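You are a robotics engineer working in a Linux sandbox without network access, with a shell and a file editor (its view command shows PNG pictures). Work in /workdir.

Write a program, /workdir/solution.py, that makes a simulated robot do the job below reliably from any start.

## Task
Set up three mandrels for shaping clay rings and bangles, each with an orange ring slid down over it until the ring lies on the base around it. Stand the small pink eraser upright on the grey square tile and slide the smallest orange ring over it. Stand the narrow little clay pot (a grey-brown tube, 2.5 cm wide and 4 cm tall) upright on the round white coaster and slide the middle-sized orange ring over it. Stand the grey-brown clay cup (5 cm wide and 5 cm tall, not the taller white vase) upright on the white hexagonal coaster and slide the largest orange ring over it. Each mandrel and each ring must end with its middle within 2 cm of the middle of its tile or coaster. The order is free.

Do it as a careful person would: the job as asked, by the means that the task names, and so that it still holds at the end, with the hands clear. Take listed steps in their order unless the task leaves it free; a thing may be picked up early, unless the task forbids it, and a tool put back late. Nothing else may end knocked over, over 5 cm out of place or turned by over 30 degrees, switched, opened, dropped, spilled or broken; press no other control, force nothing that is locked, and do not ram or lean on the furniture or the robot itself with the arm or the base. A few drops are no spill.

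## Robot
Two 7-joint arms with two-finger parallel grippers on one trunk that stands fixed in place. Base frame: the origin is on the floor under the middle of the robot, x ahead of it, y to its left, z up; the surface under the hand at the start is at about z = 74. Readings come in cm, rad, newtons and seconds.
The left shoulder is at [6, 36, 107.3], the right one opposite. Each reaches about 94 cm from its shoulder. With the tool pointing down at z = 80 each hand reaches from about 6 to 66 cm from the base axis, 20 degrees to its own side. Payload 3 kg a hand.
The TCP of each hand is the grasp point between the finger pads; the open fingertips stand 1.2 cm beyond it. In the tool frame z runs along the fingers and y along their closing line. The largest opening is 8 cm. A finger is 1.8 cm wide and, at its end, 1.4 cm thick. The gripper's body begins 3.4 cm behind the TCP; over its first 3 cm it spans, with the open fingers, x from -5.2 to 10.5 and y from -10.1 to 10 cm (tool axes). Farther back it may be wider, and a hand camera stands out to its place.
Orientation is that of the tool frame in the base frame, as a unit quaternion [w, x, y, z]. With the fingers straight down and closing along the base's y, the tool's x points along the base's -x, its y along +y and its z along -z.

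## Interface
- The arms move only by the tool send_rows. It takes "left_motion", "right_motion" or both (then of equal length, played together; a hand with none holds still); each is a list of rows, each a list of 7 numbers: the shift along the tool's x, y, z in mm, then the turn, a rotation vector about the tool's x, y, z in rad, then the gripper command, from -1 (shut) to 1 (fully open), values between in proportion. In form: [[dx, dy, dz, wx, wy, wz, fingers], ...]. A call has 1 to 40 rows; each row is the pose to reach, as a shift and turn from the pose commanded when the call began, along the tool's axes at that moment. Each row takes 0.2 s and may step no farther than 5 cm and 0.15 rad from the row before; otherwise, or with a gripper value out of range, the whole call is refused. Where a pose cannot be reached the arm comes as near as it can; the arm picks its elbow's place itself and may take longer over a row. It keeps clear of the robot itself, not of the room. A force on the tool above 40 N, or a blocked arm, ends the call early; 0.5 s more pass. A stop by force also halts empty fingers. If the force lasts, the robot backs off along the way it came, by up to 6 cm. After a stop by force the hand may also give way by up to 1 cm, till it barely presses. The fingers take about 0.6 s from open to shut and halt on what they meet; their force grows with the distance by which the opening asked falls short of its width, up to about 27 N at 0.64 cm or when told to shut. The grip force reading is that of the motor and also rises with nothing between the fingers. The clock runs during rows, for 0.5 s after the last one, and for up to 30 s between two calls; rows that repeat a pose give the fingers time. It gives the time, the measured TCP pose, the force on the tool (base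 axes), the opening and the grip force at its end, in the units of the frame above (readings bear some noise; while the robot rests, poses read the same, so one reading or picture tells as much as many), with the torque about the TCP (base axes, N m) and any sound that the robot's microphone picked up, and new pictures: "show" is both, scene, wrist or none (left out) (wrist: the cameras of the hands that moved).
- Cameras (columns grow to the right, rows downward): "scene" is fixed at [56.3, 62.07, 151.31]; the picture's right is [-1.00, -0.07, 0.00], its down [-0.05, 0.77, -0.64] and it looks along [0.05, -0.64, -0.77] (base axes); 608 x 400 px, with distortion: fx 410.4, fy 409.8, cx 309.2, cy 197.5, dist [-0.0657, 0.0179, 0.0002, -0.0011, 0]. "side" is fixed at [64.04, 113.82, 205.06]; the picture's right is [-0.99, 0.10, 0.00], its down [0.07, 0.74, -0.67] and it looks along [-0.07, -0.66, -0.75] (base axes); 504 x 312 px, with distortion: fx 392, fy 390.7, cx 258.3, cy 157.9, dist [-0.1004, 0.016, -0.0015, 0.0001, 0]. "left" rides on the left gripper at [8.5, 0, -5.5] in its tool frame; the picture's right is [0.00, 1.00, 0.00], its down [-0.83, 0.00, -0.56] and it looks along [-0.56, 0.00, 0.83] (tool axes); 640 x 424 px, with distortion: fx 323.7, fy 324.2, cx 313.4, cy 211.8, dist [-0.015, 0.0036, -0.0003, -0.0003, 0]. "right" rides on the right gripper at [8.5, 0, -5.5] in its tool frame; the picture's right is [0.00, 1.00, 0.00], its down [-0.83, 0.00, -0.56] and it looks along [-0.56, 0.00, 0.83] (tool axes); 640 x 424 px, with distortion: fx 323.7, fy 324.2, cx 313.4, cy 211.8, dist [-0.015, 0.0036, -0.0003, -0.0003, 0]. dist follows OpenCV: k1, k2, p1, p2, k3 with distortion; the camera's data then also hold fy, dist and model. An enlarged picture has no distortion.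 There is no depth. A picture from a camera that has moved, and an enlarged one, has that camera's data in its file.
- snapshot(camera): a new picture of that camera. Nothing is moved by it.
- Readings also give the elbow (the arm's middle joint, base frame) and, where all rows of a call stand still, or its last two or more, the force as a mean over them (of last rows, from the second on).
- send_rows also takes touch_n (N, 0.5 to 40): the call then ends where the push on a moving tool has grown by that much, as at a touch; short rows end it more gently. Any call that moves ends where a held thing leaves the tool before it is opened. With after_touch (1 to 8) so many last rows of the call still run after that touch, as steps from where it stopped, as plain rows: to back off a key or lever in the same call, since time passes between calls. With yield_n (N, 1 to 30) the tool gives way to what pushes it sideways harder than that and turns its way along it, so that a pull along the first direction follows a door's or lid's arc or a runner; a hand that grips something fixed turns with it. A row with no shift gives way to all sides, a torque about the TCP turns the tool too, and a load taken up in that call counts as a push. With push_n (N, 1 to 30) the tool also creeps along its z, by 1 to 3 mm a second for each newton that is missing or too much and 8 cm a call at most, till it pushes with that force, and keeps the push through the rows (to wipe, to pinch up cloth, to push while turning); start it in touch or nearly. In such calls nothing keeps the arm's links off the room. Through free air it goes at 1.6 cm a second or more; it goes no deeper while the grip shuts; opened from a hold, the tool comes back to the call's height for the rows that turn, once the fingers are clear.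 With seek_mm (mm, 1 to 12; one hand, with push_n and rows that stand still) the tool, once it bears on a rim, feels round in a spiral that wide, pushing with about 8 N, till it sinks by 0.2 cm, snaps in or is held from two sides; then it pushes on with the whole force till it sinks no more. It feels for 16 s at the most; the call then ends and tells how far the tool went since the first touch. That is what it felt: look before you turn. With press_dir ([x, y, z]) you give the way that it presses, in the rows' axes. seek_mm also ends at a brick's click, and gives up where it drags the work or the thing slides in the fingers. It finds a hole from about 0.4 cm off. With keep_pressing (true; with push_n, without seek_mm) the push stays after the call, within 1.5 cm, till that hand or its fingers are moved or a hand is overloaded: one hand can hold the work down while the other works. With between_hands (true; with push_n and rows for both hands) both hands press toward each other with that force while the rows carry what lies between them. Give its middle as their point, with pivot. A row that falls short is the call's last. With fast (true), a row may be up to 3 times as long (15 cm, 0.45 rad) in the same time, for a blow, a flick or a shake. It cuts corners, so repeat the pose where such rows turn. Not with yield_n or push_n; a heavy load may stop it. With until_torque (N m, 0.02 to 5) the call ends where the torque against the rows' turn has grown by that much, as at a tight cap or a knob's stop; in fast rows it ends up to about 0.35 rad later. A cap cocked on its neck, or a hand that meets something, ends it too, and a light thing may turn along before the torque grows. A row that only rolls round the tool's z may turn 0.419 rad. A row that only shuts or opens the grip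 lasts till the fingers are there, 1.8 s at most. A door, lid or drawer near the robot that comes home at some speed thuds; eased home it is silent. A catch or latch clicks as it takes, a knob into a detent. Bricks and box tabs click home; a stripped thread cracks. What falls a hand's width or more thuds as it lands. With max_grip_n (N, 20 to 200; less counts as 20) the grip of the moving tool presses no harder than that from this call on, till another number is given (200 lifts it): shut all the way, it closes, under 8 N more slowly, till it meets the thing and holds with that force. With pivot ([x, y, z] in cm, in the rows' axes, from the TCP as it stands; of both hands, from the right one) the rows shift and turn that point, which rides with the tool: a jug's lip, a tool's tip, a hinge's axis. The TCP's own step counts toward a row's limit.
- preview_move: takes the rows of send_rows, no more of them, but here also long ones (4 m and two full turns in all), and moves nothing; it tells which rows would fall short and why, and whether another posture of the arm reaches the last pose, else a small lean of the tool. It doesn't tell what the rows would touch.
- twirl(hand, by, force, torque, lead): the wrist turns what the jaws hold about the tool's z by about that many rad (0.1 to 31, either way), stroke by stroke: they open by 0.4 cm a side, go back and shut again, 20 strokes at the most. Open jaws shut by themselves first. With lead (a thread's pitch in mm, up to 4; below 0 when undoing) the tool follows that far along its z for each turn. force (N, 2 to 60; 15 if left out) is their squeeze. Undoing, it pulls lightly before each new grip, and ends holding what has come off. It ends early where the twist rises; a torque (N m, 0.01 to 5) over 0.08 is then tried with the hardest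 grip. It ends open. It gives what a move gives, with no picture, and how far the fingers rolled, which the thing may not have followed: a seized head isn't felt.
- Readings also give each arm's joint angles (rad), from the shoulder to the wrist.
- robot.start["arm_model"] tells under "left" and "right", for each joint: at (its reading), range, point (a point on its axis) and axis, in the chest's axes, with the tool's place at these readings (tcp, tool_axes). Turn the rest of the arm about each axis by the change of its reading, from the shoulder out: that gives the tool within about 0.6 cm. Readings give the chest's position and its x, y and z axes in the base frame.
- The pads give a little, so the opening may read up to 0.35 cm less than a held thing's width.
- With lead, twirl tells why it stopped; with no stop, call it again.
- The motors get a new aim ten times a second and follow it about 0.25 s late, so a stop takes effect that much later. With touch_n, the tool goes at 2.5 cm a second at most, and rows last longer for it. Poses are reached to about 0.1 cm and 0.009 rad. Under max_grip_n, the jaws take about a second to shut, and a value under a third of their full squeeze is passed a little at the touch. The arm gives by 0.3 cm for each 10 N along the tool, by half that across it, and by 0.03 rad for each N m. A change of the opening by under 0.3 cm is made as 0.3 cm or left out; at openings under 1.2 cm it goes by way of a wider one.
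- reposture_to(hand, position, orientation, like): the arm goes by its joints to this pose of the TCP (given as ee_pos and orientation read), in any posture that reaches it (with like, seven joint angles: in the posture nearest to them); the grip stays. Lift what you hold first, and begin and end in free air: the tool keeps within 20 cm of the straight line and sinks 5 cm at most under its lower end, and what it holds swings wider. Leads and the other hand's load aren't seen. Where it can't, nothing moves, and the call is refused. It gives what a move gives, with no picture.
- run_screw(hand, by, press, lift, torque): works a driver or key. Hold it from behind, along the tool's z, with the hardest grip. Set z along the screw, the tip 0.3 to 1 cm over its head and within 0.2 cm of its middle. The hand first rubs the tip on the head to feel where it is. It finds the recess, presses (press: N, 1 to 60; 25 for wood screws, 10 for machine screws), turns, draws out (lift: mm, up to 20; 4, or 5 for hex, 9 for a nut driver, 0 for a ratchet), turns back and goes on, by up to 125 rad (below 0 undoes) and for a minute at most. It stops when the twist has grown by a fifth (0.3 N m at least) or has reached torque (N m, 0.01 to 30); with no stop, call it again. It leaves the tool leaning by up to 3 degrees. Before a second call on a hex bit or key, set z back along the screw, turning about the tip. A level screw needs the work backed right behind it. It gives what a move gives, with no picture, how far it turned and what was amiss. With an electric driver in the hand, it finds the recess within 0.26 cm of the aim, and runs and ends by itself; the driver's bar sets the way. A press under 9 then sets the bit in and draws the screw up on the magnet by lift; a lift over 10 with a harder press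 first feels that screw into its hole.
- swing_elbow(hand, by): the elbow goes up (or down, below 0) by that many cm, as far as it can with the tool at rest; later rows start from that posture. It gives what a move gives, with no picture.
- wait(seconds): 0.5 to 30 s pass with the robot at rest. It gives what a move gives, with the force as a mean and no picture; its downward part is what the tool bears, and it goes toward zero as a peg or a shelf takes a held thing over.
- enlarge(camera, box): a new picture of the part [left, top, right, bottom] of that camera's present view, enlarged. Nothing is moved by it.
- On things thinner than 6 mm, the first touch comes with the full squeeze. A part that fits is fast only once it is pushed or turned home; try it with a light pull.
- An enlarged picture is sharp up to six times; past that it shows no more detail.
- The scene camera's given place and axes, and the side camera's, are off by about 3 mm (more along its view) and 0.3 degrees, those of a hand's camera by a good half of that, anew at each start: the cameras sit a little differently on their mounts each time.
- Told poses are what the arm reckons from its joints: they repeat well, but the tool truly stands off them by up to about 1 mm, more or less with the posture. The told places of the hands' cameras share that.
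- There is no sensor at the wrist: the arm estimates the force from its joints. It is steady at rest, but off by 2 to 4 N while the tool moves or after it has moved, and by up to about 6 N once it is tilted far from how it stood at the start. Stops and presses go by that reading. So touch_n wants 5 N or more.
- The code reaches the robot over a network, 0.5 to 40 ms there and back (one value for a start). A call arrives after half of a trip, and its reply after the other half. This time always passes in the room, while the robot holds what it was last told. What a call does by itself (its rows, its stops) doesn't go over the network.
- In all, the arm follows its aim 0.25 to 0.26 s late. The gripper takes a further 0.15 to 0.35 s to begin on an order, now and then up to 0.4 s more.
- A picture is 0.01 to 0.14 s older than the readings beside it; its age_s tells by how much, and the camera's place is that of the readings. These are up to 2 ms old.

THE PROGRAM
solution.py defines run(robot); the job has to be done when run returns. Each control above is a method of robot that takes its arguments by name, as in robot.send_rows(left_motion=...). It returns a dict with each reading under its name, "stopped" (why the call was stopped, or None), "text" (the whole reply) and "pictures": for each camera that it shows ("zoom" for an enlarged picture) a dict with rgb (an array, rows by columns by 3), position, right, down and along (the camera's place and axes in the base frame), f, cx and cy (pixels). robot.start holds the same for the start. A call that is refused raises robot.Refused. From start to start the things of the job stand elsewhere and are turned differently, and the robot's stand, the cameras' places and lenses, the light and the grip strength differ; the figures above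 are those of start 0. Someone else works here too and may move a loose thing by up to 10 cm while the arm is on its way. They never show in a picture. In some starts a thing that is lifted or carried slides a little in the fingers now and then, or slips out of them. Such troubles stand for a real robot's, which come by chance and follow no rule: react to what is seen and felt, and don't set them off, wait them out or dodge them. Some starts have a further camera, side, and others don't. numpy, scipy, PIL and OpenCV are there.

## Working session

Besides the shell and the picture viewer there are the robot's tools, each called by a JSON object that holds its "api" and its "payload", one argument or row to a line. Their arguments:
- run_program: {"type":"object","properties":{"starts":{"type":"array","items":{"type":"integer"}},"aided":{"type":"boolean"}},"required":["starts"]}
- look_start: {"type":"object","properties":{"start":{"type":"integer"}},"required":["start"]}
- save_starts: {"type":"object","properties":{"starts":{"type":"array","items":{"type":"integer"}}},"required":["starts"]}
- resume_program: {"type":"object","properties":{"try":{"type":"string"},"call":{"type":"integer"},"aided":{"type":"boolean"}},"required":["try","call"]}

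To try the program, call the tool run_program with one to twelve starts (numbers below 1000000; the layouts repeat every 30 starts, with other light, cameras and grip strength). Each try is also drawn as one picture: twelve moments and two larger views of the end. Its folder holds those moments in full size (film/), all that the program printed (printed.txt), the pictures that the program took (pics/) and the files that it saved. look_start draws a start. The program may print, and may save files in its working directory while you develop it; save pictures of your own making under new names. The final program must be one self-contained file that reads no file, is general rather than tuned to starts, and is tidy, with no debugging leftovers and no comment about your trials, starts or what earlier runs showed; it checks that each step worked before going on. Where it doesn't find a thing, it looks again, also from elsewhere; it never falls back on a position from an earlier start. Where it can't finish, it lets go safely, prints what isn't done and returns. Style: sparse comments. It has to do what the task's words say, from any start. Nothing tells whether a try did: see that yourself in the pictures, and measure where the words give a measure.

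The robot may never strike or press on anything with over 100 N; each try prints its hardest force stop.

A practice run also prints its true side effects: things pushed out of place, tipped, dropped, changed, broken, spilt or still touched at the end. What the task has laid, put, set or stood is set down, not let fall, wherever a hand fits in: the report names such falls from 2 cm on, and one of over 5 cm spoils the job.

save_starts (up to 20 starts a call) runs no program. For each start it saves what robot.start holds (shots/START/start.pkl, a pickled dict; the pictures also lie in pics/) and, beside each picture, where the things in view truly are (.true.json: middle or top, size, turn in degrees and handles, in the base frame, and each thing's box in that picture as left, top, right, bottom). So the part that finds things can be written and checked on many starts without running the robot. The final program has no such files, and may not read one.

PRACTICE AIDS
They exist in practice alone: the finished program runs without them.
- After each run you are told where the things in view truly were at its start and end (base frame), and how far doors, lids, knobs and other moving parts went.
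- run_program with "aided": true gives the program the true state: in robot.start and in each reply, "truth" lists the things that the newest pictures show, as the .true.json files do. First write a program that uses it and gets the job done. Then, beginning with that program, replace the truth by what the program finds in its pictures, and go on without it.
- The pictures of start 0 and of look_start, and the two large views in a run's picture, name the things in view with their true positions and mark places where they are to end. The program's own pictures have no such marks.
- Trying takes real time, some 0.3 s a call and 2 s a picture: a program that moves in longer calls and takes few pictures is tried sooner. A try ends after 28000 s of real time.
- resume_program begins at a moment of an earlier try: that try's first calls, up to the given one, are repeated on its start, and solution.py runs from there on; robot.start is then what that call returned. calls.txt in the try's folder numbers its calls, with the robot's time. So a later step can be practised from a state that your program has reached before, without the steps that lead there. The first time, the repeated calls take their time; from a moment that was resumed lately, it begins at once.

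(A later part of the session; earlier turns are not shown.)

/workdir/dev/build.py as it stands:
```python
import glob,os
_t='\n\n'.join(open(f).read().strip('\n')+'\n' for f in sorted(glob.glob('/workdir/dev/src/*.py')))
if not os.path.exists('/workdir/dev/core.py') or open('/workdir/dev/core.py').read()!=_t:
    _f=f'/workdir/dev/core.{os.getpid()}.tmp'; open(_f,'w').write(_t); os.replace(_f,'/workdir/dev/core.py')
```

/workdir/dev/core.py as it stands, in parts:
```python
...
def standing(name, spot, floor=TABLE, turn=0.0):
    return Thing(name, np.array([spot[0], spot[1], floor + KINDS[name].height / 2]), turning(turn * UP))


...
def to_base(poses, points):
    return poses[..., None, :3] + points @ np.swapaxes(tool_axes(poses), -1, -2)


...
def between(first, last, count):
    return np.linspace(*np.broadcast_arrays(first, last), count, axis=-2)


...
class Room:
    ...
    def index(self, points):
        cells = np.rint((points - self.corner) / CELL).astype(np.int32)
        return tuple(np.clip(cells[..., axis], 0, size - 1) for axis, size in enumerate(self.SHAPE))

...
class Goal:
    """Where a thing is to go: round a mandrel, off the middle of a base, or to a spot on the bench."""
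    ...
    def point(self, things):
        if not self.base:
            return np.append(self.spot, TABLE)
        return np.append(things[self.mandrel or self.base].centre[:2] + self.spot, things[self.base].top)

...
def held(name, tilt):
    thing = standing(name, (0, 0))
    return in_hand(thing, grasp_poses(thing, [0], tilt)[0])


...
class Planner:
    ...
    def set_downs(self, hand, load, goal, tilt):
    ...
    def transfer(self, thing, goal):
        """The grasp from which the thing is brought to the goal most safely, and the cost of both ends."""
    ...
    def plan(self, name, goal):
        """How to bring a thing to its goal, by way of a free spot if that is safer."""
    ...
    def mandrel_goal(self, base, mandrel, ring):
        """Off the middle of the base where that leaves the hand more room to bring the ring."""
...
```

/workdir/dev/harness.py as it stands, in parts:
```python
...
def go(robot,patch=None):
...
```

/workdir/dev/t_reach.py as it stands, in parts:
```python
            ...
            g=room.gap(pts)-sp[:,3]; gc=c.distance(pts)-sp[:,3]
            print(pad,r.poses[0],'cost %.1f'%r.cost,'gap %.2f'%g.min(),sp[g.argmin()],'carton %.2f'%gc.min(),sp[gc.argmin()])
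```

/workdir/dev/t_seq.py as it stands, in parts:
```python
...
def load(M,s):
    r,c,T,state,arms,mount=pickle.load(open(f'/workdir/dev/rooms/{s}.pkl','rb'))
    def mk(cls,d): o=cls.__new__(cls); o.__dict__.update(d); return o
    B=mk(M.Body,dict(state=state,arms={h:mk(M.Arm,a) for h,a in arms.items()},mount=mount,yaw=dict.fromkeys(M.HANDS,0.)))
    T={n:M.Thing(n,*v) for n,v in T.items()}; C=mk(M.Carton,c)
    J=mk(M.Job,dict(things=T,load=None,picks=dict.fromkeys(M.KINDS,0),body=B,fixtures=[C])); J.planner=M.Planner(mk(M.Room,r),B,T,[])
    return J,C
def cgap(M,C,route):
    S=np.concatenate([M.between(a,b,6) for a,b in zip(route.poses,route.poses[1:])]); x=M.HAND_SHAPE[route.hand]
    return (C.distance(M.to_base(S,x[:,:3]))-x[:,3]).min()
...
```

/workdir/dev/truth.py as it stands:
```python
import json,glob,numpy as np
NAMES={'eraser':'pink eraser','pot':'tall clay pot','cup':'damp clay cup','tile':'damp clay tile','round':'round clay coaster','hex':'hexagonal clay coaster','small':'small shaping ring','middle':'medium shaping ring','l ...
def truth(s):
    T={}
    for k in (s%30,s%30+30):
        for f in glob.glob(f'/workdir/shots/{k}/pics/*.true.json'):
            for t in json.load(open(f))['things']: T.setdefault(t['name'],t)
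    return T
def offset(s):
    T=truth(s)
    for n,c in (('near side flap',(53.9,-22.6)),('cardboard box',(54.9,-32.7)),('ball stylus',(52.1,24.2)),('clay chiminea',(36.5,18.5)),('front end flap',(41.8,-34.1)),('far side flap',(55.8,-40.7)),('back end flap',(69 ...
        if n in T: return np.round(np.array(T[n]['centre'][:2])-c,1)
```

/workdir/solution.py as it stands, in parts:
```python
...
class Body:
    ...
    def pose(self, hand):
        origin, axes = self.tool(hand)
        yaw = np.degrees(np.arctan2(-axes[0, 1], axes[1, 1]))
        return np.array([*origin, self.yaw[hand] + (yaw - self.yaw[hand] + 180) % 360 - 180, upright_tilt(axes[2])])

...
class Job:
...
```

```bash
cd /workdir && cat > dev/t_bl.py <<'EOF'
from t_seq import *
import core as M
for s in (12,25,22,29):
    J,C=load(M,s); T=J.things; P=J.planner
    g=P.mandrel_goal('tile','eraser','small'); q=g.point(T); T['eraser']=M.standing('eraser',q,q[2]); print(s,q)
    ld=M.held('small',-34); goal=M.Goal('tile','eraser')
    for tilt in (-38,-34):
        for r in sorted(P.set_downs('left',ld,goal,tilt),key=lambda r:r.cost)[:2]:
            eyes=M.to_base(r.poses[2:],J.body.mount['left'][None])[:,0]; ray=M.between(r.poses[0,:3],eyes,40)[...,6:,:]; f=P.room.clutter[P.room.index(ray)]
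            print(tilt,r.poses[0],'%.1f'%r.cost,f.min(-1),ray[[0,1],f.argmin(-1)].ravel(),'carton %.2f'%cgap(M,C,r))
    t0=time.time(); p=P.plan('small',goal); print('plan',p.cost,p.grasp.poses[0],p.goal.base,time.time()-t0)
    p=P.transfer(T['small'],goal); print('direct',p.cost,p.grasp.poses[0],p.grasp.cost)
EOF
python3 dev/t_bl.py
```

```text
12 [ 58.5 -16.6  74.7]
-38 [ 58.5 -16.3  76.6 -90.  -38. ] 14.0 [9.6 9.1] [ 58.5 -13.3  77.3  58.5 -13.3  77.8] carton 0.20
-38 [ 58.5 -16.4  76.6 -80.  -38. ] 21.5 [9.6 9.2] [ 57.9 -13.4  77.3  57.9 -13.4  77.8] carton 0.23
-34 [ 58.5 -16.4  76.5 -90.  -34. ] 25.6 [9.6 9.1] [ 58.5 -13.7  77.3  58.5 -13.4  77.8] carton -0.34
-34 [ 58.5 -16.4  76.5 -80.  -34. ] 43.3 [9.6 9.2] [ 58.  -13.7  77.3  57.9 -13.4  77.8] carton -0.32
plan 27.664368297449677 [61.  10.  75.8 10.   0. ] None 4.713517189025879
direct 30.618332172642404 [ 60.6  10.8  75.9 -60.  -35. ] 22.222892444452597
25 [ 63.9 -12.2  74.7]
-38 [ 63.9 -12.   76.6 -80.  -38. ] 12.2 [6.6 7. ] [62.8 -5.6 78.1 63.  -6.6 78.7] carton 0.18
-38 [ 63.9 -11.9  76.6 -90.  -38. ] 12.9 [5.6 6.1] [64.  -5.2 78.2 64.  -5.2 79.2] carton 0.13
-34 [ 63.9 -12.   76.5 -90.  -34. ] 25.1 [5.8 6.3] [64.  -6.2 78.2 64.  -6.2 79. ] carton -0.41
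-34 [ 63.9 -12.   76.5 -80.  -34. ] 25.6 [6.8 7.1] [62.9 -5.6 78.4 62.9 -6.  79.2] carton -0.36
plan 26.601768778092485 [ 68.9  -4.5  75.8 -50.   -9. ] None 4.430091381072998
direct 27.697138996299774 [ 68.6  -3.7  75.9 -70.  -35. ] 21.143848171307177
22 [ 64.6 -16.9  74.7]
-38 [ 64.6 -16.6  76.6 -90.  -38. ] 10.0 [9.9 9.4] [ 64.6 -14.6  77.1  64.6 -14.6  77.4] carton 0.49
-38 [ 64.6 -16.7  76.6 -80.  -38. ] 10.1 [9.9 9.4] [ 64.2 -14.7  77.1  64.2 -14.7  77.4] carton 0.53
-34 [ 64.6 -16.7  76.5 -80.  -34. ] 13.6 [9.7 9.4] [ 64.1 -14.1  77.3  64.2 -14.7  77.4] carton -0.01
-34 [ 64.6 -16.7  76.5 -90.  -34. ] 15.7 [9.6 9.4] [ 64.6 -14.   77.3  64.6 -14.7  77.4] carton -0.05
plan 20.289191512207836 [ 68.   11.8  75.8 -70.  -34. ] tile 4.3643176555633545
direct 20.289191512207836 [ 68.   11.8  75.8 -70.  -34. ] 6.655648350494347
29 [ 57.2 -16.6  74.7]
-38 [ 57.2 -16.3  76.6 -90.  -38. ] 9.5 [9.7 9.3] [ 57.2 -14.4  77.   57.2 -14.4  77.3] carton 0.53
-38 [  57.2  -16.4   76.6 -100.   -38. ] 10.7 [9.7 9.3] [ 57.8 -13.4  77.3  57.6 -14.4  77.3] carton 0.38
-34 [ 57.2 -16.4  76.5 -90.  -34. ] 13.5 [9.7 9.3] [ 57.2 -14.4  77.1  57.2 -14.4  77.4] carton -0.01
-34 [  57.2  -16.4   76.5 -100.   -34. ] 17.9 [9.7 9.3] [ 57.8 -13.4  77.3  57.8 -13.4  77.8] carton -0.14
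plan 21.505997109790705 [ 66.   10.   75.8 -20.    0. ] None 4.339056491851807
direct 22.583735103226772 [ 65.6  10.8  75.9 -60.  -35. ] 17.27526543282992
```

```bash
cd /workdir && python3 dev/build.py && cp dev/core.py solution.py && python3 -m pyflakes solution.py 2>&1 | head; diff dev/final_045.py solution.py
```

```text
python3.13: No module named pyflakes
21c21
< PAD = np.array([0.0, 0.0, 0.35])
---
> PAD_MIDDLE, PAD_CORNER = np.array([0.0, 0.0, 0.35]), np.array([-0.5, 0.0, 0.8])
712a713,715
>     def hides(self, spots, eyes):
>         return self.clutter[self.index(between(spots, eyes, 40)[..., 6:, :])].min(-1) < 0.4
> 
990c993
< def grasp_poses(thing, yaws, tilt):
---
> def grasp_poses(thing, yaws, tilt, pad=PAD_MIDDLE):
1000c1003
<     poses = shifted(poses, thing.centre + offset - tool_axes(poses) @ PAD)
---
>     poses = shifted(poses, thing.centre + offset - tool_axes(poses) @ pad)
1017c1020
<     TILTS = (-34, -30, -24, -17, -9, 0, 12, 24, 34)
---
>     TILTS = (-40, -35, -34, -30, -24, -17, -9, 0, 12, 24, 34)
1059c1062,1063
<         costs += abs(lows[:, 3] + 40 * SIDE[hand]) / 300 + self.distrust(hand, lows)
---
>         blind = self.room.hides(lows[:, None, :3], to_base(poses[:, 2:], self.body.mount[hand][None])[:, :, 0])
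>         costs += abs(lows[:, 3] + 40 * SIDE[hand]) / 300 + self.distrust(hand, lows) + 10 * blind.sum(1)
1063c1067
<         """The best route for each way in which the thing can sit in the hand."""
---
>         """The best route for each way in which the thing can sit in the hand. The pads' corner reaches farther under a flap."""
1066c1070
<             choices = itertools.product([self.yaws(hand)], self.TILTS)
---
>             choices = [(self.yaws(hand), tilt, PAD_MIDDLE if tilt > -35 else PAD_CORNER) for tilt in self.TILTS]
1069,1072c1073,1077
<             choices = itertools.product(yaws[abs(yaws + 65 * SIDE[hand]) < 160, None], self.STEEP_TILTS)
<         for yaws, tilt in choices:
<             lows = grasp_poses(thing, yaws, tilt)
<             yield cheapest(self.routes(hand, lows, in_hand(thing, lows[0]), 0.5, 6.5))
---
>             choices = itertools.product(yaws[abs(yaws + 65 * SIDE[hand]) < 160, None], self.STEEP_TILTS, [PAD_MIDDLE])
>         for yaws, tilt, pad in choices:
>             lows = grasp_poses(thing, yaws, tilt, pad)
>             route = cheapest(self.routes(hand, lows, in_hand(thing, lows[0]), 0.5, 6.5))
>             yield replace(route, cost=route.cost + 10 * (pad is PAD_CORNER))
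1381a1387,1388
>         if seen is None and self.planner.room.hides(known.centre + known.rise * UP / 2, views[-1].eye):
>             return np.zeros(3)
```

{"api": "run_program", "payload": {
  "starts": [1042,1046,1032,1045]
}}

```text
start 1042: the program ran to its end; ended at 338 s after 201 calls; force stops 0; side effects: none; picture: runs/047_start1042/film.png
truly, at the start (base frame, cm): pink eraser middle [54.8, -15.0, 75.2], turned -180.0 degrees; damp clay tile middle [64.6, -18.0, 74.3], turned 54.0 degrees; small shaping ring middle [68.1, 11.6, 75.0], turned 144.0 degrees; tall clay pot middle [46.9, 7.4, 76.1], turned 108.0 degrees; round clay coaster middle [58.0, 0.5, 74.3], turned -90.0 degrees; medium shaping ring middle [71.9, 19.3, 75.0], turned -167.0 degrees; damp clay cup middle [36.0, -11.0, 76.6], turned -90.0 degrees; hexagonal clay coaster middle [71.6, -4.3, 74.3], turned 88.0 degrees; large shaping ring middle [69.0, 27.0, 75.0], turned -90.0 degrees; near side flap middle [58.9, -22.6, 87.1], turned to 78.0 degrees (shut -90.0, open 78.0); front end flap middle [46.8, -34.1, 89.2], turned to 22.0 degrees (shut -90.0, open 22.0); clay chiminea middle [41.5, 18.5, 79.2], turned -106.0 degrees; ball stylus middle [57.1, 24.2, 74.5], turned -61.0 degrees; far side flap middle [60.8, -40.7, 89.4], turned to 26.0 degrees (shut -90.0, open 26.0); sandpaper middle [57.8, 16.9, 74.5], its own corners [[52.7, 22.5, 74.8], [54.0, 7.2, 74.0], [65.7, 12.7, 74.2], [60.3, 26.6, 75.5]], 100% lying open; back end flap middle [74.2, -31.1, 88.3], turned to 48.0 degrees (shut -90.0, open 48.0)
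truly, at the end (base frame, cm): pink eraser middle [64.6, -16.6, 75.9], turned -179.0 degrees; damp clay tile middle [64.7, -18.0, 74.3], turned 54.0 degrees; small shaping ring middle [64.7, -16.9, 75.7], turned 144.0 degrees; tall clay pot middle [58.2, 0.5, 76.7], turned 88.0 degrees; round clay coaster middle [58.0, 0.5, 74.3], turned -90.0 degrees; medium shaping ring middle [58.2, 0.4, 75.7], turned -175.0 degrees; damp clay cup middle [71.5, -4.4, 77.2], turned -40.0 degrees; hexagonal clay coaster middle [71.6, -4.3, 74.3], turned 88.0 degrees; large shaping ring middle [71.6, -4.4, 75.7], turned -99.0 degrees; art brush middle [69.0, 65.6, 86.6], turned -72.0 degrees; art brush middle [70.0, 66.2, 86.6], turned -40.0 degrees; art brush middle [69.8, 69.0, 86.4], turned 5.0 degrees; art brush middle [70.5, 67.9, 86.6], turned 8.0 degrees; far side flap middle [60.8, -40.7, 89.4], turned to 26.0 degrees (shut -90.0, open 26.0); clay roller middle [40.5, 63.0, 76.5], turned -90.0 degrees; front end flap middle [46.8, -34.1, 89.2], turned to 22.0 degrees (shut -90.0, open 22.0)
truly, parts that move: near side flap turns from -90 (shut) to 78 (open) degrees: 78 at the start, 78 to 78 on the way, 78 at the end; front end flap turns from -90 (shut) to 22 (open) degrees: 22 at the start, 22 to 22 on the way, 22 at the end; far side flap turns from -90 (shut) to 26 (open) degrees: 26 at the start, 26 to 26 on the way, 26 at the end; back end flap turns from -90 (shut) to 48 (open) degrees: 48 at the start, 48 to 48 on the way, 48 at the end

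start 1046: the program ran to its end; ended at 310 s after 215 calls; force stops 0; side effects: none; picture: runs/047_start1046/film.png
truly, at the start (base frame, cm): pink eraser middle [39.5, -7.9, 75.2], turned -90.0 degrees; damp clay tile middle [52.5, 1.0, 74.3], turned -90.0 degrees; small shaping ring middle [61.0, 20.0, 75.0], turned -90.0 degrees; tall clay pot middle [32.3, 19.0, 76.1], turned -90.0 degrees; round clay coaster middle [48.0, 10.5, 74.3], turned -90.0 degrees; medium shaping ring middle [61.0, 28.0, 75.0], turned -90.0 degrees; damp clay cup middle [26.0, -1.0, 76.6], turned -90.0 degrees; hexagonal clay coaster middle [58.0, 10.0, 74.3], turned -90.0 degrees; large shaping ring middle [59.0, 37.0, 75.0], turned -90.0 degrees; near side flap middle [48.9, -12.6, 87.1], turned to 78.0 degrees (shut -90.0, open 78.0); back end flap middle [64.2, -21.1, 88.3], turned to 48.0 degrees (shut -90.0, open 48.0); front end flap middle [36.8, -24.1, 89.2], turned to 22.0 degrees (shut -90.0, open 22.0); far side flap middle [50.8, -30.7, 89.4], turned to 26.0 degrees (shut -90.0, open 26.0); packing paper middle [58.7, -24.2, 81.2], its own corners [[58.0, -18.4, 74.4], [56.1, -27.9, 74.4], [56.1, -28.0, 85.9], [58.5, -18.2, 86.8]], 11% lying open; cardboard box middle [49.9, -22.7, 80.2], turned -84.0 degrees; clay pack middle [51.1, -22.5, 77.4], turned -83.0 degrees
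truly, at the end (base frame, cm): pink eraser middle [52.4, 1.1, 75.9], turned -71.0 degrees; damp clay tile middle [52.5, 1.0, 74.3], turned -90.0 degrees; small shaping ring middle [52.5, 0.9, 75.7], turned -131.0 degrees; tall clay pot middle [48.0, 10.5, 76.7], turned -110.0 degrees; round clay coaster middle [48.0, 10.5, 74.3], turned -90.0 degrees; medium shaping ring middle [47.9, 10.4, 75.7], turned -130.0 degrees; damp clay cup middle [57.9, 10.1, 77.2], turned 5.0 degrees; hexagonal clay coaster middle [58.0, 10.0, 74.3], turned -90.0 degrees; large shaping ring middle [58.1, 10.1, 75.7], turned -40.0 degrees; art brush middle [59.0, 75.6, 86.6], turned -72.0 degrees; art brush middle [60.0, 76.3, 86.6], turned -40.0 degrees; art brush middle [59.8, 79.0, 86.4], turned 5.0 degrees; rubber stamp middle [50.5, 54.5, 77.7], turned -80.0 degrees; brush jar middle [58.3, 77.6, 81.5], turned -90.0 degrees; ink pad middle [53.4, 65.5, 74.7], turned -90.0 degrees; pink sponge middle [40.0, 53.5, 75.6]
truly, parts that move: near side flap turns from -90 (shut) to 78 (open) degrees: 78 at the start, 78 to 78 on the way, 78 at the end; back end flap turns from -90 (shut) to 48 (open) degrees: 48 at the start, 48 to 48 on the way, 48 at the end; front end flap turns from -90 (shut) to 22 (open) degrees: 22 at the start, 22 to 22 on the way, 22 at the end; far side flap turns from -90 (shut) to 26 (open) degrees: 26 at the start, 26 to 26 on the way, 26 at the end
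Trying again: stopped in row 4 (left hand): the held thing left the tool; the commanded pose is now the measured one.

start 1032: the program ran to its end; ended at 422 s after 257 calls; force stops 0; side effects: none; picture: runs/047_start1032/film.png
truly, at the start (base frame, cm): pink eraser middle [31.1, -29.1, 75.2], turned 36.0 degrees; damp clay tile middle [58.5, -17.7, 74.3], turned 127.0 degrees; small shaping ring middle [61.0, 10.0, 75.0], turned -90.0 degrees; tall clay pot middle [32.2, 9.0, 76.1], turned -90.0 degrees; round clay coaster middle [48.0, 0.5, 74.3], turned -90.0 degrees; medium shaping ring middle [61.0, 18.0, 75.0], turned -90.0 degrees; damp clay cup middle [26.0, -11.0, 76.6], turned -90.0 degrees; hexagonal clay coaster middle [45.3, -16.8, 74.3], turned 76.0 degrees; large shaping ring middle [60.5, 25.9, 75.0], turned 168.0 degrees; back end flap middle [64.2, -31.0, 88.3], turned to 48.0 degrees (shut -90.0, open 48.0); far side flap middle [50.8, -40.7, 89.4], turned to 26.0 degrees (shut -90.0, open 26.0); near side flap middle [48.9, -22.6, 87.1], turned to 78.0 degrees (shut -90.0, open 78.0); packing paper middle [58.7, -34.2, 81.2], its own corners [[58.0, -28.4, 74.4], [56.1, -37.9, 74.4], [56.1, -38.0, 85.9], [58.5, -28.2, 86.8]], 11% lying open; cardboard box middle [49.9, -32.7, 80.2], turned -84.0 degrees; clay pack middle [51.1, -32.5, 77.4], turned -83.0 degrees; front end flap middle [36.8, -34.1, 89.2], turned to 22.0 degrees (shut -90.0, open 22.0)
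truly, at the end (base frame, cm): pink eraser middle [58.4, -16.3, 75.9], turned 7.0 degrees; damp clay tile middle [58.5, -17.7, 74.3], turned 127.0 degrees; small shaping ring middle [58.5, -16.6, 75.7], turned -31.0 degrees; tall clay pot middle [48.0, 0.6, 76.7], turned -151.0 degrees; round clay coaster middle [48.0, 0.5, 74.3], turned -90.0 degrees; medium shaping ring middle [48.0, 0.5, 75.7], turned -111.0 degrees; damp clay cup middle [45.2, -16.3, 77.2], turned -50.0 degrees; hexagonal clay coaster middle [45.3, -16.8, 74.3], turned 76.0 degrees; large shaping ring middle [45.3, -16.5, 75.7], turned 129.0 degrees; art brush middle [59.0, 65.7, 86.6], turned -72.0 degrees; art brush middle [60.0, 66.3, 86.6], turned -40.0 degrees; art brush middle [60.5, 68.0, 86.6], turned 8.0 degrees; art brush middle [59.8, 69.0, 86.4], turned 5.0 degrees; far side flap middle [50.8, -40.7, 89.4], turned to 26.0 degrees (shut -90.0, open 26.0); brush jar middle [58.3, 67.6, 81.5], turned -90.0 degrees; wooden modelling spatula middle [41.5, 63.3, 74.2], turned 0.0 degrees
truly, parts that move: back end flap turns from -90 (shut) to 48 (open) degrees: 48 at the start, 48 to 48 on the way, 48 at the end; far side flap turns from -90 (shut) to 26 (open) degrees: 26 at the start, 26 to 26 on the way, 26 at the end; near side flap turns from -90 (shut) to 78 (open) degrees: 78 at the start, 78 to 78 on the way, 78 at the end; front end flap turns from -90 (shut) to 22 (open) degrees: 22 at the start, 22 to 22 on the way, 22 at the end

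start 1045: the program ran to its end; ended at 347 s after 231 calls; force stops 0; side effects: none; picture: runs/047_start1045/film.png
truly, at the start (base frame, cm): pink eraser middle [72.7, -10.7, 75.2], turned -17.0 degrees; damp clay tile middle [63.9, -13.3, 74.3], turned -42.0 degrees; small shaping ring middle [68.9, -4.5, 75.0], turned -24.0 degrees; tall clay pot middle [45.3, 14.6, 76.1], turned 6.0 degrees; round clay coaster middle [58.0, 5.5, 74.3], turned -90.0 degrees; medium shaping ring middle [71.8, 21.6, 75.0], turned 14.0 degrees; damp clay cup middle [35.5, -25.4, 76.5], turned -55.0 degrees; hexagonal clay coaster middle [67.1, 4.8, 74.3], turned -3.0 degrees; large shaping ring middle [69.0, 32.0, 75.0], turned -90.0 degrees; near side flap middle [58.9, -17.6, 87.1], turned to 78.0 degrees (shut -90.0, open 78.0); clay chiminea middle [41.5, 23.5, 79.2], turned -106.0 degrees; front end flap middle [46.8, -29.1, 89.2], turned to 22.0 degrees (shut -90.0, open 22.0); ball stylus middle [57.1, 29.2, 74.5], turned -61.0 degrees; steel modelling tool middle [50.6, 18.1, 74.3], turned 91.0 degrees; sandpaper middle [57.8, 21.9, 74.5], its own corners [[52.7, 27.5, 74.8], [54.0, 12.2, 74.0], [65.7, 17.7, 74.2], [60.3, 31.6, 75.5]], 100% lying open; paper towel middle [40.6, 19.6, 74.0], its own corners [[33.3, 27.5, 74.0], [34.1, 9.2, 74.0], [49.6, 10.4, 74.0], [46.0, 31.6, 74.0]], 100% lying open
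truly, at the end (base frame, cm): pink eraser middle [63.8, -11.8, 75.9], turned -96.0 degrees; damp clay tile middle [63.9, -13.3, 74.3], turned -42.0 degrees; small shaping ring middle [63.9, -12.1, 75.7], turned 23.0 degrees; tall clay pot middle [57.9, 5.4, 76.7], turned 76.0 degrees; round clay coaster middle [58.0, 5.5, 74.3], turned -90.0 degrees; medium shaping ring middle [57.8, 5.4, 75.7], turned -25.0 degrees; damp clay cup middle [67.1, 4.9, 77.2], turned -106.0 degrees; hexagonal clay coaster middle [67.1, 4.8, 74.3], turned -3.0 degrees; large shaping ring middle [67.0, 4.9, 75.7], turned -147.0 degrees; art brush middle [69.0, 70.6, 86.6], turned -72.0 degrees; art brush middle [70.0, 71.2, 86.6], turned -40.0 degrees; clay roller middle [40.5, 68.0, 76.5], turned -90.0 degrees; far side flap middle [60.8, -35.7, 89.4], turned to 26.0 degrees (shut -90.0, open 26.0); pink sponge middle [50.0, 48.5, 75.6]; rubber stamp middle [60.5, 49.5, 77.7], turned -80.0 degrees; water bowl middle [52.5, 78.5, 76.8], turned -90.0 degrees
truly, parts that move: near side flap turns from -90 (shut) to 78 (open) degrees: 78 at the start, 78 to 78 on the way, 78 at the end; front end flap turns from -90 (shut) to 22 (open) degrees: 22 at the start, 22 to 22 on the way, 22 at the end; far side flap turns from -90 (shut) to 26 (open) degrees: 26 at the start, 26 to 26 on the way, 26 at the end; back end flap turns from -90 (shut) to 48 (open) degrees: 48 at the start, 48 to 48 on the way, 48 at the end
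```

```bash
cd /workdir && cat dev/harness.py; cat runs/043_start1019/solution.py; head -30 runs/043_start1019/log.txt | cut -c1-200
```

```text
import sys,os,re,pickle,time,traceback,importlib.util,numpy as np
sys.path.insert(0,'/workdir/dev')
from truth import NAMES,offset
class Spool:
    def __init__(s): s.f=open('spool.pkl','w+b'); s.n=0
    def append(s,x): pickle.dump(x,s.f); s.n+=1
    def all(s): s.f.seek(0); out=[pickle.load(s.f) for _ in range(s.n)]; os.remove('spool.pkl'); return out
class Rec:
    def __init__(s,robot):
        s.r=robot; s.start=robot.start; s.Refused=robot.Refused; s.st={k:v for k,v in robot.start.items() if k!='pictures'}; s.log=Spool(); s.T={}; s.n=0; s.f=open('log.txt','w'); s.tag='start'; s.job=None; s.flaps={}; s.moves=[]
        s.see(robot.start)
        for c,p in robot.start['pictures'].items():
            if c in('left','right'): s.log.append(dict(tag='start',cam=c,pic=p,st=dict(s.st),truth=dict(s.T)))
    def say(s,*a): print(f"[{s.n} {s.st['t']:.0f}s]",*a,file=s.f,flush=True)
    def see(s,rep):
        inv={v:k for k,v in NAMES.items()}; s.fresh=set()
        for t in rep.get('truth') or []:
            if 'flap' in t['name']:
                a=t['now']
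                old=s.flaps.get(t['name'])
                if old is not None and old!=a: s.say('FLAP',t['name'],old,a,s.tag,*[(h,s.st[h+'_ee_pos'],s.st[h+'_joint angles']) for h in('left','right') if abs(s.st[h+'_ee_pos'][1])<55])
                s.flaps[t['name']]=a
            if t['name'] in inv:
                n=inv[t['name']]; o=s.T.get(n); s.fresh.add(n)
                held=s.job and s.job.load and s.job.load.name==n
                if o and not held and np.linalg.norm(np.subtract(o['centre'],t['centre']))>.25 and not o.get('held'): s.say('TRUTH MOVED',n,o['centre'],'->',t['centre'],'tilt',t['tilt'],'yaw',o['yaw'],t['yaw'])
                s.T[n]=dict(t,held=bool(held))
    def __getattr__(s,name):
        f=getattr(s.r,name)
        def call(**kw):
            rep=f(**kw); s.n+=1
            s.st.update({k:v for k,v in rep.items() if k not in('pictures','truth','arm_model')})
            s.moves.append((s.n,name,s.tag,{k:v for k,v in s.st.items() if k.startswith(('left_','right_'))},kw))
            if name=='send_rows' and kw.get('show'): s.see(rep)
            if name=='snapshot':
                s.see(rep); c=kw['camera']; j=s.job
                s.log.append(dict(tag=s.tag,n=s.n,cam=c,pic=rep['pictures'][c],st={k:v for k,v in s.st.items() if k not in('arm_model','text','truth')},truth=dict(s.T),fresh=set(s.fresh),
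                    mount=j and j.body.mount[c].copy(),wood=j and j.body.wood[c],load=j and j.load and vars(j.load).copy(),things=j and {k:vars(v).copy() for k,v in j.things.items()}))
            extra=[l for l in rep.get('text','').split('\n') if ': [' not in l and not re.match(r'(t|left_\w+|right_\w+|truth|pictures?|stops so far):',l)] if name!='snapshot' else []
            extra=[l for l in extra if not l.startswith('hardest press of base')]
            if name=='reposture_to': kw={}
            if extra and s.tag=='put' and 'touch_n' in kw and 'changed by as' in extra[0]: s.say('   touch',*re.findall(r'row \d+|[\d.]+ N',extra[0]),len(kw[s.job.hand+'_motion']))
            elif extra: s.say(name,s.tag,{k:v for k,v in kw.items() if 'motion' not in k},' | '.join(extra)[:260])
            return rep
        return call
def fmt(x):
    if isinstance(x,np.ndarray): return str(np.round(x,2).tolist())
    if isinstance(x,float): return f'{x:.2f}'
    if isinstance(x,(tuple,list)): return '('+', '.join(fmt(y) for y in x[:5])+')'
    n=type(x).__name__
    if n=='Thing': return f'{x.name}@{fmt(x.centre)}'+('' if x.axis[2]>.9999 else f' ax{fmt(x.axis)}')
    if n=='Route': return f'{x.hand} {fmt(x.poses[0])} aside {np.linalg.norm(x.poses[2,:2]-x.poses[0,:2]):.0f} cost {x.cost:.1f}'
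    if n=='Goal': return f'goal({x.base},{x.mandrel},{fmt(x.spot)})'+('' if x.axes[2,2]>.9 else ' LAY')
    if n=='View': return 'view'
    return str(x)
def trace(rec,owner,name,tag=False,show=True):
    if not hasattr(owner,name): return
    f=getattr(owner,name)
    def g(*a,**k):
        old=rec.tag; args=[x for x in a if type(x).__name__ not in('Job','Planner','Body')]
        if tag: rec.tag=name; rec.say('>',name,*map(fmt,args))
        try: r=f(*a,**k)
        finally: rec.tag=old
        if show and not tag: rec.say('  ',name,*map(fmt,args[:1]),'->',fmt(r))
        return r
    setattr(owner,name,g)
def go(robot,patch=None):
    spec=importlib.util.spec_from_file_location('core','/workdir/dev/core.py'); core=importlib.util.module_from_spec(spec); sys.modules['core']=core; spec.loader.exec_module(core)
    rec=Rec(robot); rec.seed=int(re.findall(r'start(\d+)',os.getcwd())[0])
    init=core.Job.__init__
    def init2(self,r): init(self,r); rec.job=self
    core.Job.__init__=init2
    core.print=lambda *a:(rec.say('PRINT',*a),print(*a))
    def err(th,fresh=True):
        t=rec.T.get(th.name)
        if not t: return ''
        return f" ERR {fmt(th.centre-t['centre'])} tilt {np.degrees(np.arccos(min(th.axis[2],1))):.0f}/{t['tilt']}"+(f" dir {np.degrees(np.arctan2(th.axis[1],th.axis[0])):.0f}/{t['yaw']}" if t['tilt']>30 else '')+('' if th.name in rec.fresh else ' stale')
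    find=core.find
    def find2(name,chart,others,known=None,**kw):
        r=find(name,chart,others,known,**kw); rec.say("   lead" if kw else "   find",name,len(chart.views),fmt(r),(f'like {core.likeness(r,chart.views,others):.2f}'+err(r)) if r else ('MISS '+(f'like {core.likeness(known,chart.views,others):.2f}'+err(known) if known else '')))
        return r
    core.find=find2
    sight=core.Job.sight
    def sight2(self,name,views):
        r=sight(self,name,views)
        if len(views)>1: rec.say('   refine',name,'like 1',err(self.things[name]))
        return r
    core.Job.sight=sight2
    look=core.Job.look
    def look2(self):
        v=look(self)
        if self.load: rec.say('   load',fmt(self.load.centre),f'up {core.upright_tilt(self.load.axis):.0f} w {self.body.width(self.hand)} like {core.likeness(v.screens[0],[v],self.others(None)):.2f}',err(v.screens[0]))
        return v
    core.Job.look=look2
    if patch: patch(core,rec)
    for n in('survey','pick','put','look_round','inspect','leave'): trace(rec,core.Job,n,True)
    trace(rec,core.Planner,'outlook'); trace(rec,core.Job,'unwind',True)
    try: core.run(rec); rec.say('END mem',__import__('resource').getrusage(0).ru_maxrss>>10)
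    except Exception as e: rec.say('CRASH',traceback.format_exc()); print('CRASH',repr(e))
    finally: pickle.dump(rec.log.all(),open('log.pkl','wb')); pickle.dump(rec.moves,open('moves.pkl','wb'))
import sys
sys.path.insert(0, '/workdir/dev')
import harness
def patch(core, rec):
    edge = core.far_edge
    core.far_edge = lambda views, rough=None: 70.0 if rough is None else edge(views, rough)
def run(robot):
    robot.start['pictures'] = {h: robot.snapshot(camera=h)['pictures'][h] for h in ('left', 'right')}
    harness.go(robot, patch)
[0 294s] > survey
[38 332s]    find large 18 large@[64.03, 26.87, 75.0] like 0.98 ERR [0.03, -0.13, 0.0] tilt 0/0
[38 332s]    find middle 18 middle@[53.02, 0.42, 75.0] like 0.73 ERR [0.02, 0.02, -0.7] tilt 0/0
[38 332s]    find small 18 small@[57.78, -10.47, 75.0] like 1.07 ERR [0.08, -0.07, -0.7] tilt 0/0
[38 332s]    find cup 18 cup@[39.44, -29.72, 76.46] ax[0.28, -0.96, 0.02] like 0.89 ERR [-0.16, 0.08, 0.06] tilt 89/89 dir -74/-153.0
[38 332s]    find pot 18 pot@[53.03, 0.65, 75.97] like 1.14 ERR [0.03, 0.15, -0.73] tilt 0/0
[38 332s]    find eraser 18 eraser@[57.72, -10.14, 75.2] like 1.11 ERR [0.12, 0.06, -0.7] tilt 0/0
[38 332s]    find hex 18 hex@[63.04, 0.1, 74.35] like 1.07 ERR [0.04, 0.1, 0.05] tilt 0/0
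[38 332s]    find round 18 round@[52.99, 0.58, 74.35] like 0.88 ERR [-0.01, 0.08, 0.05] tilt 0/0
[38 332s]    find tile 18 None MISS 
[38 332s]    lead tile 18 tile@[43.44, 53.45, 74.35] like 0.68 ERR [-14.06, 63.85, 0.05] tilt 0/0
[38 332s]    lead tile 18 tile@[28.67, -49.25, 74.35] like 0.62 ERR [-28.83, -38.85, 0.05] tilt 0/0
[38 332s]    lead tile 18 None MISS 
[38 332s] > look_round [43.44, 53.45, 74.35]
[38 332s]    outlook (left, right) -> (left, [51.44, 53.45, 85.0, 0.0, 22.0])
[42 367s]    outlook (left) -> (left, [45.44, 58.45, 85.0, 0.0, 22.0])
[44 369s]    outlook (left) -> (left, [45.44, 48.45, 85.0, 0.0, 22.0])
[46 370s]    find tile 3 None MISS 
[46 370s]    outlook (left, right) -> (left, [46.44, 53.45, 85.0, -150.0, 22.0])
[51 378s]    outlook (left) -> (left, [45.44, 58.45, 85.0, -120.0, 22.0])
[53 380s]    outlook (left) -> (left, [45.44, 48.45, 85.0, -120.0, 22.0])
[55 382s]    find tile 3 None MISS 
[55 382s] > look_round [28.67, -49.25, 74.35]
[55 382s]    outlook (left, right) -> (right, [36.67, -49.25, 97.0, 0.0, 22.0])
[63 396s]    outlook (right) -> (right, [30.67, -44.25, 85.0, 0.0, 22.0])
[66 398s]    outlook (right) -> (right, [30.67, -54.25, 85.0, 0.0, 22.0])
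[68 400s]    find tile 3 None MISS 
[68 400s]    outlook (left, right) -> (right, [36.67, -49.25, 85.0, -90.0, 22.0])
[72 405s]    outlook (right) -> (right, [30.67, -44.25, 85.0, 0.0, 22.0])
[76 411s]    outlook (right) -> (right, [30.67, -54.25, 85.0, 0.0, 22.0])
```

```bash
cd /workdir && cat > dev/resume.py <<'EOF'
import sys
sys.path.insert(0, '/workdir/dev')
import numpy as np
import harness
def patch(core, rec):
    edge = core.far_edge
    core.far_edge = lambda views, rough=None: 70.0 + harness.offset(rec.seed % 30)[0] if rough is None else edge(views, rough)
    do = core.Job.do
    def do2(J):
        for h in core.HANDS:
            p = J.body.pose(h); p[2] = 106; J.go({h: [p]})
        do(J)
    core.Job.do = do2
def run(robot):
    robot.start['pictures'] = {h: robot.snapshot(camera=h)['pictures'][h] for h in ('left', 'right')}
    harness.go(robot, patch)
EOF
cp dev/resume.py solution.py
```

```text
(no output)
```

{"api": "resume_program", "payload": {
  "try": "045_start1042",
  "call": 55,
  "aided": true
}}

```text
start 1042: the program ran to its end; ended at 616 s after 307 calls; force stops 0; side effects: none; picture: runs/048_start1042/film.png
truly, at the start (base frame, cm): pink eraser middle [54.8, -15.0, 75.2], turned -180.0 degrees; damp clay tile middle [64.6, -18.0, 74.3], turned 54.0 degrees; small shaping ring middle [68.1, 11.6, 75.0], turned 144.0 degrees; tall clay pot middle [46.9, 7.4, 76.1], turned 108.0 degrees; round clay coaster middle [58.0, 0.5, 74.3], turned -90.0 degrees; medium shaping ring middle [71.9, 19.3, 75.0], turned -167.0 degrees; damp clay cup middle [36.0, -11.0, 76.6], turned -90.0 degrees; hexagonal clay coaster middle [71.6, -4.3, 74.3], turned 88.0 degrees; large shaping ring middle [69.0, 27.0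, 75.0], turned -90.0 degrees; near side flap middle [58.9, -22.6, 87.1], turned to 78.0 degrees (shut -90.0, open 78.0); front end flap middle [46.8, -34.1, 89.2], turned to 22.0 degrees (shut -90.0, open 22.0); clay chiminea middle [41.5, 18.5, 79.2], turned -106.0 degrees; ball stylus middle [57.1, 24.2, 74.5], turned -61.0 degrees; far side flap middle [60.8, -40.7, 89.4], turned to 26.0 degrees (shut -90.0, open 26.0); sandpaper middle [57.8, 16.9, 74.5], its own corners [[52.7, 22.5, 74.8], [54.0, 7.2, 74.0], [65.7, 12.7, 74.2], [60.3, 26.6, 75.5]], 100% lying open; back end flap middle [74.2, -31.1, 88.3], turned to 48.0 degrees (shut -90.0, open 48.0)
truly, at the end (base frame, cm): pink eraser middle [64.7, -16.6, 75.9], turned 171.0 degrees; damp clay tile middle [64.6, -18.0, 74.3], turned 54.0 degrees; small shaping ring middle [64.8, -16.9, 75.7], turned 145.0 degrees; tall clay pot middle [58.1, 0.5, 76.7], turned 88.0 degrees; round clay coaster middle [58.0, 0.5, 74.3], turned -90.0 degrees; medium shaping ring middle [58.2, 0.3, 75.7], turned 155.0 degrees; damp clay cup middle [71.7, -4.3, 77.2], turned -9.0 degrees; hexagonal clay coaster middle [71.6, -4.3, 74.3], turned 88.0 degrees; large shaping ring middle [71.8, -4.4, 75.7], turned -69.0 degrees; art brush middle [69.0, 65.6, 86.6], turned -72.0 degrees; art brush middle [70.0, 66.2, 86.6], turned -40.0 degrees; far side flap middle [60.6, -41.8, 89.4], turned to 26.1 degrees (shut -90.0, open 26.0); art brush middle [69.8, 69.0, 86.4], turned 5.0 degrees; art brush middle [70.5, 67.9, 86.6], turned 8.0 degrees; clay roller middle [40.5, 63.0, 76.5], turned -90.0 degrees; front end flap middle [46.7, -35.1, 89.2], turned to 22.0 degrees (shut -90.0, open 22.0)
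truly, parts that move: near side flap turns from -90 (shut) to 78 (open) degrees: 78 at the start, 76.6 to 85.4 on the way, 76.6 at the end; front end flap turns from -90 (shut) to 22 (open) degrees: 22 at the start, 22 to 22 on the way, 22 at the end; far side flap turns from -90 (shut) to 26 (open) degrees: 26 at the start, 26 to 26.1 on the way, 26.1 at the end; back end flap turns from -90 (shut) to 48 (open) degrees: 48 at the start, 48 to 48 on the way, 48 at the end
Trying again: stopped in row 11 (left hand): the force on the tool changed by as much as was asked; the commanded pose now lies on the row's line, as far along as the tool got.
Trying again: stopped in row 11 (left hand): the force on the tool changed by as much as was asked; the commanded pose now lies on the row's line, as far along as the tool got.
Trying again: stopped in row 11 (left hand): the force on the tool changed by as much as was asked; the commanded pose now lies on the row's line, as far along as the tool got.
```

{"api": "resume_program", "payload": {
  "try": "045_start1046",
  "call": 56,
  "aided": true
}}

```text
start 1046: the program ran to its end; ended at 352 s after 186 calls; force stops 0; side effects: none; picture: runs/049_start1046/film.png
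truly, at the start (base frame, cm): pink eraser middle [39.5, -7.9, 75.2], turned -90.0 degrees; damp clay tile middle [52.5, 1.0, 74.3], turned -90.0 degrees; small shaping ring middle [61.0, 20.0, 75.0], turned -90.0 degrees; tall clay pot middle [32.3, 19.0, 76.1], turned -90.0 degrees; round clay coaster middle [48.0, 10.5, 74.3], turned -90.0 degrees; medium shaping ring middle [61.0, 28.0, 75.0], turned -90.0 degrees; damp clay cup middle [26.0, -1.0, 76.6], turned -90.0 degrees; hexagonal clay coaster middle [58.0, 10.0, 74.3], turned -90.0 degrees; large shaping ring middle [59.0, 37.0, 75.0], turned -90.0 degrees; near side flap middle [48.9, -12.6, 87.1], turned to 78.0 degrees (shut -90.0, open 78.0); back end flap middle [64.2, -21.1, 88.3], turned to 48.0 degrees (shut -90.0, open 48.0); front end flap middle [36.8, -24.1, 89.2], turned to 22.0 degrees (shut -90.0, open 22.0); far side flap middle [50.8, -30.7, 89.4], turned to 26.0 degrees (shut -90.0, open 26.0); packing paper middle [58.7, -24.2, 81.2], its own corners [[58.0, -18.4, 74.4], [56.1, -27.9, 74.4], [56.1, -28.0, 85.9], [58.5, -18.2, 86.8]], 11% lying open; cardboard box middle [49.9, -22.7, 80.2], turned -84.0 degrees; clay pack middle [51.1, -22.5, 77.4], turned -83.0 degrees
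truly, at the end (base frame, cm): pink eraser middle [52.5, 1.1, 75.9], turned -101.0 degrees; damp clay tile middle [52.5, 1.0, 74.3], turned -90.0 degrees; small shaping ring middle [52.6, 0.8, 75.7], turned -130.0 degrees; tall clay pot middle [48.0, 10.4, 76.7], turned -99.0 degrees; round clay coaster middle [48.0, 10.5, 74.3], turned -90.0 degrees; medium shaping ring middle [48.0, 10.3, 75.7], turned -150.0 degrees; damp clay cup middle [57.9, 10.1, 77.2], turned -60.0 degrees; hexagonal clay coaster middle [58.0, 10.0, 74.3], turned -90.0 degrees; large shaping ring middle [57.9, 10.1, 75.7], turned -119.0 degrees; art brush middle [59.0, 75.6, 86.6], turned -72.0 degrees; art brush middle [60.0, 76.3, 86.6], turned -40.0 degrees; art brush middle [59.8, 79.0, 86.4], turned 5.0 degrees; rubber stamp middle [50.5, 54.5, 77.7], turned -80.0 degrees; brush jar middle [58.3, 77.6, 81.5], turned -90.0 degrees; ink pad middle [53.4, 65.5, 74.7], turned -90.0 degrees; pink sponge middle [40.0, 53.5, 75.6]
truly, parts that move: near side flap turns from -90 (shut) to 78 (open) degrees: 78 at the start, 78 to 78 on the way, 78 at the end; back end flap turns from -90 (shut) to 48 (open) degrees: 48 at the start, 48 to 48 on the way, 48 at the end; front end flap turns from -90 (shut) to 22 (open) degrees: 22 at the start, 22 to 22 on the way, 22 at the end; far side flap turns from -90 (shut) to 26 (open) degrees: 26 at the start, 26 to 26 on the way, 26 at the end
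```

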